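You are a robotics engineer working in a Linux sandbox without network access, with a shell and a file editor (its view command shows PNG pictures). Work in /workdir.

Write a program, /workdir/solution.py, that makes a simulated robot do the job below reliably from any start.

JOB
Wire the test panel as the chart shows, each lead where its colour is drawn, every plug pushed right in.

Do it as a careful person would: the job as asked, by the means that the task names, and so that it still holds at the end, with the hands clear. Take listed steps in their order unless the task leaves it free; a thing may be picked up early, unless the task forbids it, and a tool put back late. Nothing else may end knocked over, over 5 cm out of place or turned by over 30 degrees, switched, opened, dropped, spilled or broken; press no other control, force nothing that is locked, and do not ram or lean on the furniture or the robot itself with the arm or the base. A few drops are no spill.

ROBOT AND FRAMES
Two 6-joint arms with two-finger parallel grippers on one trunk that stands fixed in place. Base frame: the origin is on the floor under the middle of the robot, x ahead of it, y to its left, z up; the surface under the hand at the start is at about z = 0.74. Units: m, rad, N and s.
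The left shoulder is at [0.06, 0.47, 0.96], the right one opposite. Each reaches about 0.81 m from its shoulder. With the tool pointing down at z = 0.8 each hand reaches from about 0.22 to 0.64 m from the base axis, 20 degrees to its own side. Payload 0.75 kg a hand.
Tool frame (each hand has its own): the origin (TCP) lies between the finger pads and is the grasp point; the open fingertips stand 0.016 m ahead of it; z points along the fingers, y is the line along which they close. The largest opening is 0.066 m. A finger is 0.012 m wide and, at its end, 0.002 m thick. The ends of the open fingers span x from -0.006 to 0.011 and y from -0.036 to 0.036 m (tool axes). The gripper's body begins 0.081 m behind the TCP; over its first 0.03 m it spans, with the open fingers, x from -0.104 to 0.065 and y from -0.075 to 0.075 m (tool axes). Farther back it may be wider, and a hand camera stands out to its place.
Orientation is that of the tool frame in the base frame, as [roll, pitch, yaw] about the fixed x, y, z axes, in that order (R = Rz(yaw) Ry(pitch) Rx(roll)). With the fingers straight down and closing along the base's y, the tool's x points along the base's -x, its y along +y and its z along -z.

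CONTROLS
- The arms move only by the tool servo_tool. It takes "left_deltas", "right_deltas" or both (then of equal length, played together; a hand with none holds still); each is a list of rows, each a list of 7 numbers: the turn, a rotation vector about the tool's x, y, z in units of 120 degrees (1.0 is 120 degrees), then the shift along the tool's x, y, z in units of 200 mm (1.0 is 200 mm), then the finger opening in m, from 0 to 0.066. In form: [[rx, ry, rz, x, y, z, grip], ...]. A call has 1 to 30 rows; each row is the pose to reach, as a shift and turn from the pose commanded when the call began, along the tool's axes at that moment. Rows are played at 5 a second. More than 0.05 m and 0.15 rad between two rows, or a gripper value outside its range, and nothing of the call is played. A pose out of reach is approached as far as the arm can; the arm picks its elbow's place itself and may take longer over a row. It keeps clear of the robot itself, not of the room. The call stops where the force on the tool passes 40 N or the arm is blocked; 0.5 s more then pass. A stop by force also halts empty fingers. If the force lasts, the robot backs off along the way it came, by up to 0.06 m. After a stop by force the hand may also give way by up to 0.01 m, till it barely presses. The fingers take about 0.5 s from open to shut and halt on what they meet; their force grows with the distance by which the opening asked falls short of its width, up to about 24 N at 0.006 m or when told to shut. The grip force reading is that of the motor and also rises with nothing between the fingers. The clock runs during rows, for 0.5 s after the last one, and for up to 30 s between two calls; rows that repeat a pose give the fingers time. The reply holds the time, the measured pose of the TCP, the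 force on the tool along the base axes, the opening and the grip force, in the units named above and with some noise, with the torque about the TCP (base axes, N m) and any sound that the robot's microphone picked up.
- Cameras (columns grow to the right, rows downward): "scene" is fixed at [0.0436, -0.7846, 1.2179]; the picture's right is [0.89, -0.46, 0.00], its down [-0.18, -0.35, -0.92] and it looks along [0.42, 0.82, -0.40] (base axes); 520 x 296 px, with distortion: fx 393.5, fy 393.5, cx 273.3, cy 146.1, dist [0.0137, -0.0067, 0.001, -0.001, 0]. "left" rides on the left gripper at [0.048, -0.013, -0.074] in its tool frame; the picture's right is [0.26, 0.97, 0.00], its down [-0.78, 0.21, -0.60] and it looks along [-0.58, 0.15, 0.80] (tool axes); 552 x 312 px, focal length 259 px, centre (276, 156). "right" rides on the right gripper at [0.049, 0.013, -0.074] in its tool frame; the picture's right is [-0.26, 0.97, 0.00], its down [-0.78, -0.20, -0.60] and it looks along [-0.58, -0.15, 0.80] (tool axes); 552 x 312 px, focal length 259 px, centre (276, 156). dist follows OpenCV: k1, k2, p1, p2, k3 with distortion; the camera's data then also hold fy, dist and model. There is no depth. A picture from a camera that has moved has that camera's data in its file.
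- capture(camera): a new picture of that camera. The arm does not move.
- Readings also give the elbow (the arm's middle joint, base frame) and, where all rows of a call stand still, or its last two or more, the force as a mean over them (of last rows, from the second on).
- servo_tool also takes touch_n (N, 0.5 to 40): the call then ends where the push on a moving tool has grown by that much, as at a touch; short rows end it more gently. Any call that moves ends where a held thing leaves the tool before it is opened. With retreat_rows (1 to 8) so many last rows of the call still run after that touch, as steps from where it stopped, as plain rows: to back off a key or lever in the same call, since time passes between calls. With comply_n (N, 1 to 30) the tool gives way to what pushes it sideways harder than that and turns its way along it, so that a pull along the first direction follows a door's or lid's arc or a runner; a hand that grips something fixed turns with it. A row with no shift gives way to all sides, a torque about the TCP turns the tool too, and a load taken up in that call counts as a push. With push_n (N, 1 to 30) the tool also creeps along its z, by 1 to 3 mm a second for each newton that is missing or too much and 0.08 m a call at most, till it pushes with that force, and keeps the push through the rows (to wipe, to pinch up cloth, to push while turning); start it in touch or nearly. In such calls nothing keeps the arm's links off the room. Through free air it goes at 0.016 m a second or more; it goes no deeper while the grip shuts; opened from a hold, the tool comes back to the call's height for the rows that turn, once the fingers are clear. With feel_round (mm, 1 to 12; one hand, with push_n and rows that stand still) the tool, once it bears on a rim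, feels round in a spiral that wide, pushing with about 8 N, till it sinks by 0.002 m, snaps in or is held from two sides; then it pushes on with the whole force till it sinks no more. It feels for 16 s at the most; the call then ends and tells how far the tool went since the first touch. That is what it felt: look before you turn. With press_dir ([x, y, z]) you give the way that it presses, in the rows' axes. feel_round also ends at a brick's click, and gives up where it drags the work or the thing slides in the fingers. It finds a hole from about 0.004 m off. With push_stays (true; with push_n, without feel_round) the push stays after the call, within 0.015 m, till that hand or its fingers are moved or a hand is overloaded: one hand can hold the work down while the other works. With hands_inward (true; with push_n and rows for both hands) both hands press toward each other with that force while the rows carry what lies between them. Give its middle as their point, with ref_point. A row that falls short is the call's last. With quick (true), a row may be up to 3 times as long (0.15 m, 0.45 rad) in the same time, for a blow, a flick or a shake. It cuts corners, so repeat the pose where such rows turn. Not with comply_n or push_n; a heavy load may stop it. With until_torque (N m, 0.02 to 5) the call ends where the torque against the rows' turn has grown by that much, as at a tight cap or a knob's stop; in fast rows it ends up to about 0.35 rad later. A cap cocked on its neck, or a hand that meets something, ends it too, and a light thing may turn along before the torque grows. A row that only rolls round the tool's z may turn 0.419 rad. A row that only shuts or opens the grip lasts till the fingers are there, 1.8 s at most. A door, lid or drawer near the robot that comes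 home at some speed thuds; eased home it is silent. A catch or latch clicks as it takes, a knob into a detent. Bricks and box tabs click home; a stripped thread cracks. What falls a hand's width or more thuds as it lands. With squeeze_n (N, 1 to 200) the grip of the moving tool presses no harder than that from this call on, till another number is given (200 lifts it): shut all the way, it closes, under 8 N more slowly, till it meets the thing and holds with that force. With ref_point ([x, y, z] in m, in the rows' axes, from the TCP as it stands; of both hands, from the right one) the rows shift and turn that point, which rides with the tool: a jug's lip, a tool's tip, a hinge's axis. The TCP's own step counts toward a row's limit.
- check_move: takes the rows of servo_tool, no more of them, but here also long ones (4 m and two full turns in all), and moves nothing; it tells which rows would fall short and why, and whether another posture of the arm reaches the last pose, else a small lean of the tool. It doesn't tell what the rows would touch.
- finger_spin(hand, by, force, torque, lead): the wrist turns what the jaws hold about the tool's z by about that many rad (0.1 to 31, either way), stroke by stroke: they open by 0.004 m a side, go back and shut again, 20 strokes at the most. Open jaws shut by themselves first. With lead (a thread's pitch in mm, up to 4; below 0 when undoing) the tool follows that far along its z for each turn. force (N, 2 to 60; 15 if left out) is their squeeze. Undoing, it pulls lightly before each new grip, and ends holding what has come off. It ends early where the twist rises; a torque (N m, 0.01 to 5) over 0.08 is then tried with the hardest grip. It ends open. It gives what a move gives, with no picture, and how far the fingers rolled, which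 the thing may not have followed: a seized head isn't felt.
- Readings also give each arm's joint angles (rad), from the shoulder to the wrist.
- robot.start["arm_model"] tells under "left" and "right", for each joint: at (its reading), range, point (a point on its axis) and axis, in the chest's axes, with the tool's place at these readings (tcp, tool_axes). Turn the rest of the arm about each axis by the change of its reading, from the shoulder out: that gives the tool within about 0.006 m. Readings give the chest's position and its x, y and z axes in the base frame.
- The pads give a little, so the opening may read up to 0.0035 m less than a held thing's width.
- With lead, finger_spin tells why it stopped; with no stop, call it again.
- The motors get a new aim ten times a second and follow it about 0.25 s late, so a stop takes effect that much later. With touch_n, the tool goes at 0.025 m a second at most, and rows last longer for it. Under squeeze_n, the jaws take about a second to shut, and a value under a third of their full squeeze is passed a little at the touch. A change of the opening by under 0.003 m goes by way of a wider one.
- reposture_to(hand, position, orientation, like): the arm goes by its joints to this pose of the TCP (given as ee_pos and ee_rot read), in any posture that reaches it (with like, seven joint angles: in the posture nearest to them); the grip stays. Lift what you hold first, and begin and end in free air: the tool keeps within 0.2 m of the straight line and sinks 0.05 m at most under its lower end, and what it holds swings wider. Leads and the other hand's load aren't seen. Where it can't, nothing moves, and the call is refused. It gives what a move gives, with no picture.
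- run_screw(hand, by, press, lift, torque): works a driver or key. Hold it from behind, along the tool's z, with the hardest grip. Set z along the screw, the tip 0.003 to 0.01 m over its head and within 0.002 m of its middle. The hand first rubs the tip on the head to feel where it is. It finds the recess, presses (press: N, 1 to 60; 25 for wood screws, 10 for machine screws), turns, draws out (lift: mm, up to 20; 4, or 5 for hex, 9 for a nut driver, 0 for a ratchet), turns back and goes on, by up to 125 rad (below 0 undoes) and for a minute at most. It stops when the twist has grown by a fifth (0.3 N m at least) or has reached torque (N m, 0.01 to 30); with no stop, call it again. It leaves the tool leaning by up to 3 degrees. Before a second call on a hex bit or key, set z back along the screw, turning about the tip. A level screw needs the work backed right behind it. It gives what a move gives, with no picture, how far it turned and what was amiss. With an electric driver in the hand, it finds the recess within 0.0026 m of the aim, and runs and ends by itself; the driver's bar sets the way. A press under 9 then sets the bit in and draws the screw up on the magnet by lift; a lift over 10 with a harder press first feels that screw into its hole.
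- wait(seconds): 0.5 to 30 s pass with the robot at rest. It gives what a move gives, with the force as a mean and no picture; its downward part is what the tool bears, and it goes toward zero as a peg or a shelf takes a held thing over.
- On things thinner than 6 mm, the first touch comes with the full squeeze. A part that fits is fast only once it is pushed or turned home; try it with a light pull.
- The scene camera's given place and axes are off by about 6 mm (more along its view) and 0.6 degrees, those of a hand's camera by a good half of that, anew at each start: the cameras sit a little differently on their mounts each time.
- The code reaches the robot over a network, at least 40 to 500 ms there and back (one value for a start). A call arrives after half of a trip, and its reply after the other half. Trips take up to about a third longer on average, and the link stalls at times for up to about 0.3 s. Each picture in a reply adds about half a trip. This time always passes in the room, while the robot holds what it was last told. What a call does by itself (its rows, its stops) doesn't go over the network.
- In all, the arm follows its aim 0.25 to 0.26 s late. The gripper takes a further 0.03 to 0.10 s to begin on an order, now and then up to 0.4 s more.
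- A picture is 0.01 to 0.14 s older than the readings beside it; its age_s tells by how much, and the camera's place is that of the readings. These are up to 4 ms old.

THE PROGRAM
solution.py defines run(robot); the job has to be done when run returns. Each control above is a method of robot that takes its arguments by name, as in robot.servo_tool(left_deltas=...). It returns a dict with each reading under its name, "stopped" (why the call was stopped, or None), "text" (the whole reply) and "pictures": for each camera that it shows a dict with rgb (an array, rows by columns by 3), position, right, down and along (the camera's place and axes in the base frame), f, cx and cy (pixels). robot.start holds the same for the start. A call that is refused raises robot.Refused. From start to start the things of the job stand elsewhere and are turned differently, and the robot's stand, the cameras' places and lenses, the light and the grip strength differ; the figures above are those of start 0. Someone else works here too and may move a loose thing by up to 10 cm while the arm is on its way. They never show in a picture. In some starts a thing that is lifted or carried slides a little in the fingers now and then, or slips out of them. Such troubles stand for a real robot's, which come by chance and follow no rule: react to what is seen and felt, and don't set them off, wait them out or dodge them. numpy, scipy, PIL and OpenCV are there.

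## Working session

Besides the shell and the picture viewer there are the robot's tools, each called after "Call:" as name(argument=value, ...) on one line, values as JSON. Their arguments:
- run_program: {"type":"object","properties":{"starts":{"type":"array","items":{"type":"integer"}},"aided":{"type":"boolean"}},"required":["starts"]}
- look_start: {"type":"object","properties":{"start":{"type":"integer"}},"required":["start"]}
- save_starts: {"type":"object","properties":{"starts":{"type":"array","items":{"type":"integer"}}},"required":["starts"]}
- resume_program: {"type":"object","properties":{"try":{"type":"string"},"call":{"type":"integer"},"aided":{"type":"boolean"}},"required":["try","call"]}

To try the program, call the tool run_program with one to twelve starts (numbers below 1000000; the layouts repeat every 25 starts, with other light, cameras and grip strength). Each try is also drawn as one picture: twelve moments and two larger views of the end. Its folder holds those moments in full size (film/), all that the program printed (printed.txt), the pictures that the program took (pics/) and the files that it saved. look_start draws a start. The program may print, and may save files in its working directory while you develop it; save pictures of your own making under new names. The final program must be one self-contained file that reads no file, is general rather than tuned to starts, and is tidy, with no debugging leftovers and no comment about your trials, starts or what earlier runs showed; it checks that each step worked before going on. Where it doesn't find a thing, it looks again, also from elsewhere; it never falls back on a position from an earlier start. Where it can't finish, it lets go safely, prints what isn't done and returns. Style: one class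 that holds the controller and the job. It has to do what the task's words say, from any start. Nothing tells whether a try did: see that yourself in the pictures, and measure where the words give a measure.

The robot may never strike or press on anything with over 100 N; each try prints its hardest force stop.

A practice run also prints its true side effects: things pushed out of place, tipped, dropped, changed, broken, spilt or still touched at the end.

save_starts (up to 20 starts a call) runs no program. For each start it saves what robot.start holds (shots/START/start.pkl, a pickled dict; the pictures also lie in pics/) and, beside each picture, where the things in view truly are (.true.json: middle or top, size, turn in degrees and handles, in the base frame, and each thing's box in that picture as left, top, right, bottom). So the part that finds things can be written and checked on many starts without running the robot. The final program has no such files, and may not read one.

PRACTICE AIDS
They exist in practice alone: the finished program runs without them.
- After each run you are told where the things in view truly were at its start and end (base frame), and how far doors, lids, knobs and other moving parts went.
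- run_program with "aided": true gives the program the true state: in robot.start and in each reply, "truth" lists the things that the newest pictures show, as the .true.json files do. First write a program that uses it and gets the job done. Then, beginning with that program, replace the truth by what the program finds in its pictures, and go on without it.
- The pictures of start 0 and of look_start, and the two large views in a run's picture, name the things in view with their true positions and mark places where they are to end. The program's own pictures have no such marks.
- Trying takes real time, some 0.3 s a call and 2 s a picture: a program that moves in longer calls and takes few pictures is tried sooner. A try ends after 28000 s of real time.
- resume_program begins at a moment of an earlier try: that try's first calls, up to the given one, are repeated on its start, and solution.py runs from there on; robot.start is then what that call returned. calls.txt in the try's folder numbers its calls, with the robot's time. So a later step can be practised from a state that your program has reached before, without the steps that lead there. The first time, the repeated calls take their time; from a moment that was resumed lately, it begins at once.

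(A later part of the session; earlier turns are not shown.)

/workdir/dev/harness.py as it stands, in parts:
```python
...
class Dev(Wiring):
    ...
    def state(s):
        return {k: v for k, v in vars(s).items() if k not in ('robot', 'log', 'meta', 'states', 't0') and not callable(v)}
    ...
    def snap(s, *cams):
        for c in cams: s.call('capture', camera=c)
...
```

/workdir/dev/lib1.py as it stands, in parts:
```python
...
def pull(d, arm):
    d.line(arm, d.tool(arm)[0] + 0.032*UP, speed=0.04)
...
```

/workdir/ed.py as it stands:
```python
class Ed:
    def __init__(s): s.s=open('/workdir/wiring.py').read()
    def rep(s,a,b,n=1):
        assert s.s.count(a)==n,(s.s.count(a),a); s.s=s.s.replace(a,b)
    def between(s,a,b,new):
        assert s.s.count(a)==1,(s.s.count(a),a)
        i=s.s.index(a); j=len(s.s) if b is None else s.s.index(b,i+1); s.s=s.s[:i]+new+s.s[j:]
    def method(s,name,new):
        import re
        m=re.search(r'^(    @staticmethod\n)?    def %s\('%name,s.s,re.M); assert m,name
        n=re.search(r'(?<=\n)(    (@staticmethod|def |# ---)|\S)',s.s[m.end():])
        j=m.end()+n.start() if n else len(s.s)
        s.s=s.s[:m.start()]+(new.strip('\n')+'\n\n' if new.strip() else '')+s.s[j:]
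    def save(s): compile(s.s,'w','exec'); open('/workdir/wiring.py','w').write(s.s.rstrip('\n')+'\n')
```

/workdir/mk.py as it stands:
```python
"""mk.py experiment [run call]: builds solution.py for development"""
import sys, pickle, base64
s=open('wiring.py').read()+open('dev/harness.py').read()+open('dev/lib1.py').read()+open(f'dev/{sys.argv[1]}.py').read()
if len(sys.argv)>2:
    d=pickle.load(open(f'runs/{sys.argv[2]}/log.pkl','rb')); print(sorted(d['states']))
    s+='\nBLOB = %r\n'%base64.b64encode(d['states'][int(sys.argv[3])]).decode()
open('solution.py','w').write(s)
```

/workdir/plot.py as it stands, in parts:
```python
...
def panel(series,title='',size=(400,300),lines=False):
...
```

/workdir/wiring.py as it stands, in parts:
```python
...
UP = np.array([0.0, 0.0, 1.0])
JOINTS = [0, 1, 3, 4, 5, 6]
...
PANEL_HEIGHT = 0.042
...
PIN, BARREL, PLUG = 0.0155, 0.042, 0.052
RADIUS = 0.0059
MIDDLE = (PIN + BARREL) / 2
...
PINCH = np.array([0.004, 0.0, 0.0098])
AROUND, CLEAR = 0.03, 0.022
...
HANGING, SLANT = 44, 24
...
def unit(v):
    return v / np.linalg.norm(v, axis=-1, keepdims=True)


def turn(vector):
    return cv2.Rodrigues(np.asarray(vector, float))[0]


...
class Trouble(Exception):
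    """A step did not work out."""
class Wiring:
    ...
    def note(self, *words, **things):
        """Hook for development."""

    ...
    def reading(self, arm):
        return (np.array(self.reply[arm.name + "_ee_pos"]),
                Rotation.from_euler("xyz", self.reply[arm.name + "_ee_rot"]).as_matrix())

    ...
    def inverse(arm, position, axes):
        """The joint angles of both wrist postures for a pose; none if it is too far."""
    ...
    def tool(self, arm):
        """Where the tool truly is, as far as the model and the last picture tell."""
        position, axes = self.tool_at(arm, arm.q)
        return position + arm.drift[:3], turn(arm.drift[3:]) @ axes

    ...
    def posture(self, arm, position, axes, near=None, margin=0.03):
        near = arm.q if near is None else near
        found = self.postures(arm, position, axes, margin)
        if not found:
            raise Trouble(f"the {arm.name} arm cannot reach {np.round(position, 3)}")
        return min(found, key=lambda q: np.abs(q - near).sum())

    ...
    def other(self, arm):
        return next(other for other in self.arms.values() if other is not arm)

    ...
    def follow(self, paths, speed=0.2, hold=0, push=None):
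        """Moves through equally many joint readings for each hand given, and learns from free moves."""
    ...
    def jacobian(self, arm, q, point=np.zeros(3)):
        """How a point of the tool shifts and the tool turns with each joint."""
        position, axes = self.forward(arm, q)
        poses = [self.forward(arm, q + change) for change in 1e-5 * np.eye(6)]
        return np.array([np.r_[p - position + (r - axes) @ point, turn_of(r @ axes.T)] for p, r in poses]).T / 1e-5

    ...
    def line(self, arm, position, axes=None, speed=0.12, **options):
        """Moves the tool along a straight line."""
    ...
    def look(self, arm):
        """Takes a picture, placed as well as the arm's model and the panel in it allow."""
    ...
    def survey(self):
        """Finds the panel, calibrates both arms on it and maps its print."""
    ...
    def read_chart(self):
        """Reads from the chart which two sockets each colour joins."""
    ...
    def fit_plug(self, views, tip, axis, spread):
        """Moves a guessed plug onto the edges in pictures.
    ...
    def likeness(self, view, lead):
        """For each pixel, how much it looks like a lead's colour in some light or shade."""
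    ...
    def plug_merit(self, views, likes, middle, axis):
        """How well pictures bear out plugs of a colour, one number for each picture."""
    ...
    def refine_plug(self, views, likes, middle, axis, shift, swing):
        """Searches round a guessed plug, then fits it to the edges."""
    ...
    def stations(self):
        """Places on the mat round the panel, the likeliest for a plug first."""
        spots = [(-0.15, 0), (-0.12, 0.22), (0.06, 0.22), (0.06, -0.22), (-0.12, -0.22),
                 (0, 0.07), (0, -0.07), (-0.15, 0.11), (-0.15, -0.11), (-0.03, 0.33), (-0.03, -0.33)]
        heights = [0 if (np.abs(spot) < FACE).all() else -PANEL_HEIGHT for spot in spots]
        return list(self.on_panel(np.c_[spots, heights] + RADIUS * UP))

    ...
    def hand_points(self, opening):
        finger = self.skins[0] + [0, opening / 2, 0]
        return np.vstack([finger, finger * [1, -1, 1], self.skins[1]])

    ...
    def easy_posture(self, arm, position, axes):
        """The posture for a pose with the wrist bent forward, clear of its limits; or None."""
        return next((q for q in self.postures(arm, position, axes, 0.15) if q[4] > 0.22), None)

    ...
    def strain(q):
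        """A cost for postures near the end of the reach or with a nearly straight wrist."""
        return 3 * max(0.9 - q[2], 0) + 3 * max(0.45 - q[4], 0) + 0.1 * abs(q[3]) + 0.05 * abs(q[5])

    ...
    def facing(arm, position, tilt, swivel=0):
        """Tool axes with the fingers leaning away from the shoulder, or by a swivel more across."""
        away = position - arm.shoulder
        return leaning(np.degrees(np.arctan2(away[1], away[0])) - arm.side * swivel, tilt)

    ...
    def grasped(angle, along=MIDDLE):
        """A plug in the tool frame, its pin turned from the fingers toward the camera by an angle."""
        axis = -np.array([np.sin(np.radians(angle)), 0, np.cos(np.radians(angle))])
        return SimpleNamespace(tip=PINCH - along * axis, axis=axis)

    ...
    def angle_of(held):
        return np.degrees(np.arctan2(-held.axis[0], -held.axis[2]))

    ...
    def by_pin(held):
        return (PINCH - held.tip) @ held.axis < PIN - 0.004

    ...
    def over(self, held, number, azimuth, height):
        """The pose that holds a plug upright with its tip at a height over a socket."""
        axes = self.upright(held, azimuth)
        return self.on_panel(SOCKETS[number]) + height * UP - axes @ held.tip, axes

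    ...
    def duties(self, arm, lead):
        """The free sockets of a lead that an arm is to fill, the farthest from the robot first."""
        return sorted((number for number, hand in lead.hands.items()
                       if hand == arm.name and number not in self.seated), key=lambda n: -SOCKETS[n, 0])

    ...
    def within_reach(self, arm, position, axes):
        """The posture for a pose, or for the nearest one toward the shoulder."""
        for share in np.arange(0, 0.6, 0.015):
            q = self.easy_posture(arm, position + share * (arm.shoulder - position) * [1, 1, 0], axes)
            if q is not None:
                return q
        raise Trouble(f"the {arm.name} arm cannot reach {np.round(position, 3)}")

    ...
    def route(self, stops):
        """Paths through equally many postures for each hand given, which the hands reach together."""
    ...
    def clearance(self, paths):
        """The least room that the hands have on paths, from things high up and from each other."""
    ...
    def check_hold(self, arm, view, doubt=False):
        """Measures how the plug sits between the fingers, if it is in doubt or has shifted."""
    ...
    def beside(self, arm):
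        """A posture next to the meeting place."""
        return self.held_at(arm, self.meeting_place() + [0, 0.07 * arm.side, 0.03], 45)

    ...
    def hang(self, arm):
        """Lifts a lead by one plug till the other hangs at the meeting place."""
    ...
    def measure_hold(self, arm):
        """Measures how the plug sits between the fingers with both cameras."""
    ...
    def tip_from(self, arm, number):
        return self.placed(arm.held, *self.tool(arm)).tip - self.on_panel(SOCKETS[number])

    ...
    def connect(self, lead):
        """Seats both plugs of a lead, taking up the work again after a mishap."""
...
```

```bash
cd /workdir && cat > t.py <<'E'
from ed import Ed
e=Ed()
e.between("# How a hanging plug is taken", "# Where on its pin", "")
e.rep("PIN_HOLD = 0.005", "PIN_HOLD = 0.002")
e.rep('''# Where on its pin a plug is held''','''# The angle in degrees between plug and fingers at which a straight cable grazes the gripper's motor.
GRAZING = 44
# Where on its pin a plug is held''')
e.rep("self.grasped(HANGING), number)[0]","self.grasped(45), number)[0]")
e.method("call", '''
    def call(self, name, **arguments):
        try:
            reply = getattr(self.robot, name)(**arguments)
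        except self.robot.Refused as refusal:
            raise Trouble(f"the robot refused a step: {refusal}") from refusal
        self.snaps += "snap" in str(reply.get("heard"))
        if name != "capture":
            self.reply = reply
            for arm in self.arms.values():
                coarse = np.array(reply[arm.name + "_joint angles"])[JOINTS]
                arm.q = self.joints_of(arm, *self.reading(arm), coarse)
        return reply
''')
e.method("joints_of", '''
    def joints_of(self, arm, position, axes, near, within=0.1):
        found = [q for q in self.inverse(arm, position, axes) if np.abs(q - near).max() < within]
        return found[0] if found else near
''')
e.rep("self.joints_of(arm, *arm.command, arm.q)]","self.joints_of(arm, *arm.command, arm.q, 1.0)]")
e.rep('''        for arm in arms:
            arm.command = self.reading(arm) if reply["stopped"] else poses[arm.name][-1]
        short = [arm for arm in arms if any(arm.name in key and "out of reach" in key for key in reply)]
        for arm in short:
            arm.command = self.reading(arm)
        if reply["stopped"] or short:
''','''        for arm in arms:
            arm.command = poses[arm.name][-1]
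        short = [arm for arm in self.arms.values() if reply["stopped"]
                 or any(arm.name in key and "out of reach" in key for key in reply)]
        for arm in short:
            arm.command = self.reading(arm)
        if short:
''')
e.method("hand_tree", '''
    def hand_tree(self, position, axes, opening, held=None):
        points = self.hand_points(opening)
        if held:
            points = np.vstack([points, held.tip + np.arange(0, 0.08, 0.01)[:, None] * held.axis])
        return cKDTree(position + points @ axes.T)
''')
e.method("best_grasp", '''
    @staticmethod
    def cable_room(arm, plug, position, axes):
        """How far the cable of a hanging plug passes in front of the motor, or on its inner side."""
        x, y, z = axes.T @ (plug.tip + (PLUG + 0.015) * plug.axis + [0.02, 0, 0.1] - position) - PINCH
        front = z * np.sin(np.radians(GRAZING)) - x * np.cos(np.radians(GRAZING))
        aside = max(-arm.side * y - 0.026, arm.side * y - 0.045)
        return np.hypot(max(front, 0), max(aside, 0)) + min(max(front, aside), 0)

    def best_grasp(self, plug, choices, tree=None, chance=0.0, hanging=False, like=None):
        """The best way to take a plug, among choices of an arm, a hold and a cost.

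        The tree holds the points of the other hand, if the plug is in the air.
        """
        grasps = [SimpleNamespace(cost=np.inf)]
        across = unit(np.cross(plug.axis, [1, 0.02, 0.03] if abs(plug.axis[2]) > 0.7 else UP))
        for (arm, held, cost), slant, roll in product(choices, (0, -0.2, 0.2, -0.4, 0.4) if hanging else (0,),
                                                      np.radians(range(0, 360, 10))):
            axis = unit(held.axis + [0, slant, 0])
            along = (PINCH - held.tip) @ held.axis
            opening = CLEAR if self.by_pin(held) else AROUND + 0.015 * abs(slant)
            inner, outer = unit(UP - axis * axis[2]), turn(roll * plug.axis) @ across
            axes = np.array([plug.axis, outer, np.cross(plug.axis, outer)]).T @ [axis, inner, np.cross(axis, inner)]
            position, ahead = plug.tip + along * plug.axis - axes @ PINCH, axes[:, 2]
            retreat = unit(UP - ahead) if tree is None else -ahead
            q = self.easy_posture(arm, position, axes) if ahead[2] < 0.3 else None
            if q is None or self.easy_posture(arm, position + APPROACH * retreat, axes) is None:
                continue
            room, crowding = self.room(position + 0.002 * UP, axes, opening)
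            gap = 0.06 if tree is None else min(self.gap(tree, position - back * ahead, axes, opening)
                                                for back in (0.012, APPROACH))
            if room > -0.002 and gap > 0.008:
                total = (cost + self.strain(q) + 0.5 * crowding + 500 * max(0.001 - room, 0)
                         + 100 * max(0.02 - gap, 0) + (3 if tree is None else 0.5) * axes[2, 1] ** 2
                         + 1.5 * slant ** 2 + chance * self.random.random())
                if tree is not None:
                    total += max(0.3 - ahead[0], 0) + (0 if like is None else 1.5 - np.trace(axes.T @ like) / 2)
                if hanging:
                    total += (25 * max(0.04 - self.cable_room(arm, plug, position, axes), 0)
                              + 30 * max(0.05 - gap, 0))
                grasps.append(SimpleNamespace(cost=total, arm=arm, plug=plug, axis=axis, along=along, axes=axes,
                                              position=position, retreat=retreat, opening=opening))
        return min(grasps, key=lambda grasp: grasp.cost)
''')
e.rep('''AROUND, CLEAR = 0.03, 0.022
''','''AROUND, CLEAR = 0.03, 0.022
# How far from a plug the hand first stops to look at it.
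APPROACH = 0.045
''')
e.rep("grasp.position + 0.05 * grasp.retreat, grasp.axes)})","grasp.position + APPROACH * grasp.retreat, grasp.axes)})")
e.method("sight_again", '''
    def sight_again(self, plug, lead, views):
        """Finds a plug again in the first of some pictures; the others help if it has not moved."""
        view, likes = views[0], [self.likeness(view, lead) for view in views]

        def fitted(middle, axis, spread):
            fit = self.fit_plug([view], middle - MIDDLE * axis, axis, np.diag(spread) ** 2)
            fit.merit = self.plug_merit([view], likes, fit.middle[None], fit.axis[None])[0, 0]
            return fit

        seen = self.refine_plug(views, likes, plug.middle, plug.axis, 0.004, 0.06)
        seen = fitted(seen.middle, seen.axis, [0.002] * 3 + [0.03] * 3)
        sight = unit(seen.middle - view.position)
        if seen.support[0] < 0.55:
            moved = max((self.refine_plug([view], likes[:1], seen.middle + way * sight, seen.axis, 0.006, 0.08)
                         for way in (-0.008, 0, 0.008, 0.016, 0.024)), key=lambda other: other.merit)
            if moved.merit > seen.merit + 0.08:
                seen = moved
        if seen.merit < 0.25:
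            raise Trouble("a plug is not where it was seen")
        rise = self.panel[2] - PANEL_HEIGHT + RADIUS - seen.middle[2]
        if abs(rise) < 0.006 and abs(seen.axis[2]) < 0.45:
            axis = unit(seen.axis - sight * seen.axis[2] / sight[2])
            flat = max((fitted(seen.middle + sight * rise / sight[2] + slide * axis, axis,
                               [0.002, 0.002, 0.0002, 0.04, 0.04, 0.002]) for slide in (0, -0.002, 0.002)),
                       key=lambda other: other.merit + other.support[0])
            self.note("flat", 1000 * rise, seen.axis[2], seen.merit, seen.support, flat.merit, flat.support)
            if flat.merit > seen.merit - (0.2 if abs(rise) < 0.003 else 0.05):
                seen = flat
        return seen
''')
e.method("come_level", '''
    def come_level(self):
        """Brings hands that are one over the other side by side, keeping the lead slack and in front."""
        low, high = sorted(self.arms.values(), key=lambda arm: self.tool(arm)[0][2])
        (bottom, facing), (top, axes) = self.tool(low), self.tool(high)
        if top[2] < bottom[2] + 0.15:
            return
        back = unit([0, 0.3 * low.side, 0] - unit(facing[:, 2] * [1, 1, 0]))
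        tries = []
        for aside, drop in ((0.045, 0.045), (0.06, 0.05), (0.045, 0.03), (0.07, 0.06)):
            tries.append(self.route({
                high.name: [self.posture(high, top + [0, aside * high.side, -drop], axes), self.beside(high)],
                low.name: [self.within_reach(low, bottom + aside * back, facing), self.beside(low)]}))
        self.follow(max(tries, key=lambda paths: min(self.clearance(paths), 0.01)))
''')
e.rep('''        tree = self.hand_tree(*self.tool(holder), self.reply[holder.name + "_width"])
        slant = SLANT if angles == (HANGING,) and self.duties(arm, lead) else 0
        grasp = self.best_grasp(expected, choices, tree, 0.3 * lead.mishaps, slant)
''','''        hanging = not self.by_pin(holder.held) or not any(n in self.seated for n in lead.sockets)
        tree = self.hand_tree(*self.tool(holder), self.reply[holder.name + "_width"], hanging and holder.held)
        hanging = hanging and bool(self.duties(arm, lead))
        grasp = self.best_grasp(expected, choices, tree, 0.3 * lead.mishaps, hanging)
''')
e.rep("0.1 * lead.mishaps, slant, grasp.axes)","0.1 * lead.mishaps, hanging, grasp.axes)")
e.rep('''        stops = [self.easy_posture(arm, grasp.position + back * grasp.retreat, grasp.axes) for back in (0.1, 0.075, 0.05)]
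''','''        stops = [self.easy_posture(arm, grasp.position + (APPROACH + back * np.array([1, 1, 0])) * grasp.retreat,
                                   grasp.axes) for back in (0.05, 0.025, 0)]
''')
e.rep('''self.angle_of(grasp), grasp.axes[:, 2])
        arm.grip, arm.drift''','''self.angle_of(grasp), grasp.axis[1], grasp.axes[:, 2], self.cable_room(arm, grasp.plug, grasp.position, grasp.axes))
        arm.grip, arm.drift''')
e.rep("self.hang(holder), (HANGING,))","self.hang(holder), (38, 44, 49))")
e.save()
E
python t.py && grep -n "hanging\|HANGING\|SLANT" wiring.py | cut -c1-150
```

```text
1214:        """How far the cable of a hanging plug passes in front of the motor, or on its inner side."""
1220:    def best_grasp(self, plug, choices, tree=None, chance=0.0, hanging=False, like=None):
1227:        for (arm, held, cost), slant, roll in product(choices, (0, -0.2, 0.2, -0.4, 0.4) if hanging else (0,),
1248:                if hanging:
1591:        hanging = not self.by_pin(holder.held) or not any(n in self.seated for n in lead.sockets)
1592:        tree = self.hand_tree(*self.tool(holder), self.reply[holder.name + "_width"], hanging and holder.held)
1593:        hanging = hanging and bool(self.duties(arm, lead))
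1594:        grasp = self.best_grasp(expected, choices, tree, 0.3 * lead.mishaps, hanging)
1607:        grasp = self.best_grasp(plugs[0], choices, tree, 0.1 * lead.mishaps, hanging, grasp.axes)
```

```bash
cd /workdir && cat > t.py <<'E'
from ed import Ed
e=Ed()
e.rep("hanging = not self.by_pin(holder.held) or not any(n in self.seated for n in lead.sockets)","hanging = not any(number in self.seated for number in lead.sockets)")
e.rep('''        change = np.array([0, -(height + 0.0055) / slope[2], 0, 0, 0, 0])
        self.follow({arm.name: [arm.q + share * change for share in (0.33, 0.66, 1)]}, hold=2, push=0)
        self.note("dip", 1000 * self.tip_from(arm, number), self.reply[arm.name + "_ft_force"])
        return self.tip_from(arm, number)[2] < -0.0027
''','''        return self.sink(arm, number)

    def sink(self, arm, number):
        """Lowers the pin by the shoulder alone; tells if it went into the socket."""
        slope = self.jacobian(arm, arm.q, arm.held.tip)[2, 1]
        change = np.array([0, -(self.tip_from(arm, number)[2] + 0.007) / slope, 0, 0, 0, 0])
        self.follow({arm.name: [arm.q + share * change for share in (0.33, 0.66, 1)]}, hold=2, push=0)
        self.note("dip", 1000 * self.tip_from(arm, number), self.reply[arm.name + "_ft_force"])
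        return self.tip_from(arm, number)[2] < -0.003

    def rub(self, arm, number, azimuth, offset, push=2.0, radius=0.0025, turns=2):
        """Slides the pin's tip round on the face, pressing lightly; tells if it fell into the socket."""
        position, axes = self.over(arm.held, number, azimuth, -0.002)
        shares = np.linspace(0.08, 1, 24)
        spiral = radius * np.sqrt(shares) * np.exp(2j * np.pi * turns * shares)
        self.follow({arm.name: [self.posture(arm, position + offset + [z.real, z.imag, 0], axes)
                                for z in np.r_[spiral, spiral[-1] / 2, 0]]}, push=push)
        self.note("rub", 1000 * self.tip_from(arm, number), self.reply[arm.name + "_ft_force"])
        return self.sink(arm, number)
''')
e.method("push_home", '''
    def push_home(self, arm, number, azimuth):
        """Pushes a plug whose pin is in the socket's mouth; tells if it snapped in or else stands a pull."""
        snaps = self.snaps
        for depth, push in ((0.011, 0), (0.014, 3), (0.016, 7), (0.016, 11), (0.016, 14)):
            self.line(arm, *self.over(arm.held, number, azimuth, -depth), speed=0.02, push=push)
            if self.snaps == snaps and push != 3:
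                self.check_hold(arm, self.look(arm))
            tip = self.tip_from(arm, number)
            self.note("push", push, 1000 * tip, self.reply[arm.name + "_ft_force"])
            if self.snaps > snaps and push > 10:
                return True
            if self.snaps == snaps and (tip[2] > -0.005 or np.linalg.norm(tip[:2]) > 0.005):
                return False
        if tip[2] > -0.0135:
            return False
        self.line(arm, self.tool(arm)[0] + 0.002 * UP, speed=0.02, push=-6)
        self.check_hold(arm, self.look(arm))
        self.note("pull", 1000 * self.tip_from(arm, number), self.reply[arm.name + "_ft_force"])
        fast = self.tip_from(arm, number)[2] < -0.0125
        if fast:
            self.line(arm, *self.over(arm.held, number, azimuth, -0.016), speed=0.02, push=9)
        return fast
''')
e.save()
E
python t.py && cat > dev/e37.py <<'E'
MAXT = 3; MUTE = ('fix', 'stock', 'glance', 'few', 'hover')
def experiment(d):
    d.survey(); d.read_chart()
    lead = next(l for l in d.leads if l.sockets == (5, 12)); lead.place = d.stations()[0]
    dip = d.dip; state = {'n': 0}
    def trials(arm, number, azimuth, offset):
        state['n'] += 1
        if number in state: return dip(arm, number, azimuth, offset)
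        state[number] = 1
        k = 0
        for push, radius in ((1.5, 0.003), (3, 0.003)):
            for a in range(4):
                k += 1; ang = 2.4 * k + number
                off = 0.002 * np.array([np.cos(ang), np.sin(ang), 0])
                first = dip(arm, number, azimuth, off)
                second = first or d.rub(arm, number, azimuth, off, push, radius)
                tip = d.tip_from(arm, number); old = arm.held
                d.line(arm, d.tool(arm)[0] + (0.008 - tip[2]) * UP, speed=0.05, push=0)
                d.line(arm, *d.over(arm.held, number, azimuth, 0.012), speed=0.06, push=0)
                d.quiet = True; d.measure_hold(arm); d.quiet = False
                d.note('TRIAL', push, 1000 * off[:2], first, second, 1000 * tip, 'shift', 1000 * (arm.held.tip - old.tip), d.angle_of(arm.held) - d.angle_of(old))
        return dip(arm, number, azimuth, offset)
    d.dip = trials
    try: d.connect(lead); d.snap('scene')
    finally: print('SEATED', sorted(d.seated), 'troubles', getattr(d, 'troubles', 0))
E
(python dry.py 1 & python dry.py 7; wait) 2>&1 | cut -c1-220; python mk.py e37
```

```text
(5, 12) R45(0.6) hang[ 10 -36  -5] L85(0.3) R>5@10(0.4) R29(0.3) R>12@15(0.3) 80s ['gap 0.009 let_go']
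(3, 4) L45(0.4) hang[11 36 -6] R49(1.5) L>3@-25(0.2) R>4@-20(1.2) 62s 
(0, 6) R45(0.3) hang[ 10 -36  -5] L49(0.9) L>0@-10(0.4) R>6@35(0.1) 58s ['gap 0.008 insert']
(1, 2) R45(0.7) hang[ 10 -36  -5] L49(1.4) L>2@5(0.8) R>1@30(0.8) 58s ['gap 0.008 insert']
(9, 15) L45(0.4) hang[11 36 -6] R44(0.8) L>9@-25(0.3) R>15@25(0.3) 60s 
(7, 16) L45(1.0) hang[11 36 -6] R49(0.9) L>7@-15(0.8) R>16@30(0.4) 61s 
(8, 17) L45(1.4) hang[11 36 -6] R49(1.2) L>8@-20(1.2) R>17@35(0.7) 60s 
(11, 14) R45(1.7) hang[ 10 -36  -5] L49(0.9) R>11@90(1.5) L>14@-25(0.4) 59s ['gap 0.008 insert']
(10, 13) R45(2.2) hang[ 10 -36  -5] L49(1.1) R>10@-30(2.0) L>13@-25(0.6) 65s ['gap 0.008 insert']
shift (0, 0) sim 566.8 cpu 63
(5, 12) L52(0.4) hang[20 29 -6] R49(0.9) L>5@-20(0.3) R>12@20(0.3) 59s 
(3, 4) L45(0.4) hang[ 9 37 -6] R44(1.7) L>3@-15(0.3) R>4@30(1.1) 63s 
(0, 6) R45(4.2) hang[  8 -37  -5] L49(1.0) hang[16 32 -6] R85(0.3) L>0@-60(0.4) L29(0.4) L>6@-5(0.3) 104s ['gap 0.009 let_go']
(1, 2) R45(4.2) hang[  8 -37  -5] L49(1.6) hang[16 32 -6] R85(0.3) L>1@30(1.0) L29(0.8) L>2@-25(0.7) 101s ['gap 0.009 let_go']
(9, 15) L45(0.5) hang[ 9 37 -6] R44(0.7) L>9@-10(0.4) R>15@35(0.1) 59s 
(7, 16) L45(1.0) hang[ 9 37 -6] R44(0.8) L>7@-5(0.9) R>16@25(0.3) 62s 
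(8, 17) L52(1.6) hang[20 29 -6] R49(1.1) L>8@-15(1.4) R>17@25(0.6) 63s 
(11, 14) R45(1.6) hang[  8 -37  -5] L49(1.0) R>11@90(1.5) L>14@-15(0.4) 57s 
(10, 13) R45(2.0) hang[  8 -37  -5] L49(1.2) R>10@30(1.8) L>13@-80(0.7) 61s 
shift (0.05, 0.1) sim 631.4 cpu 66
```

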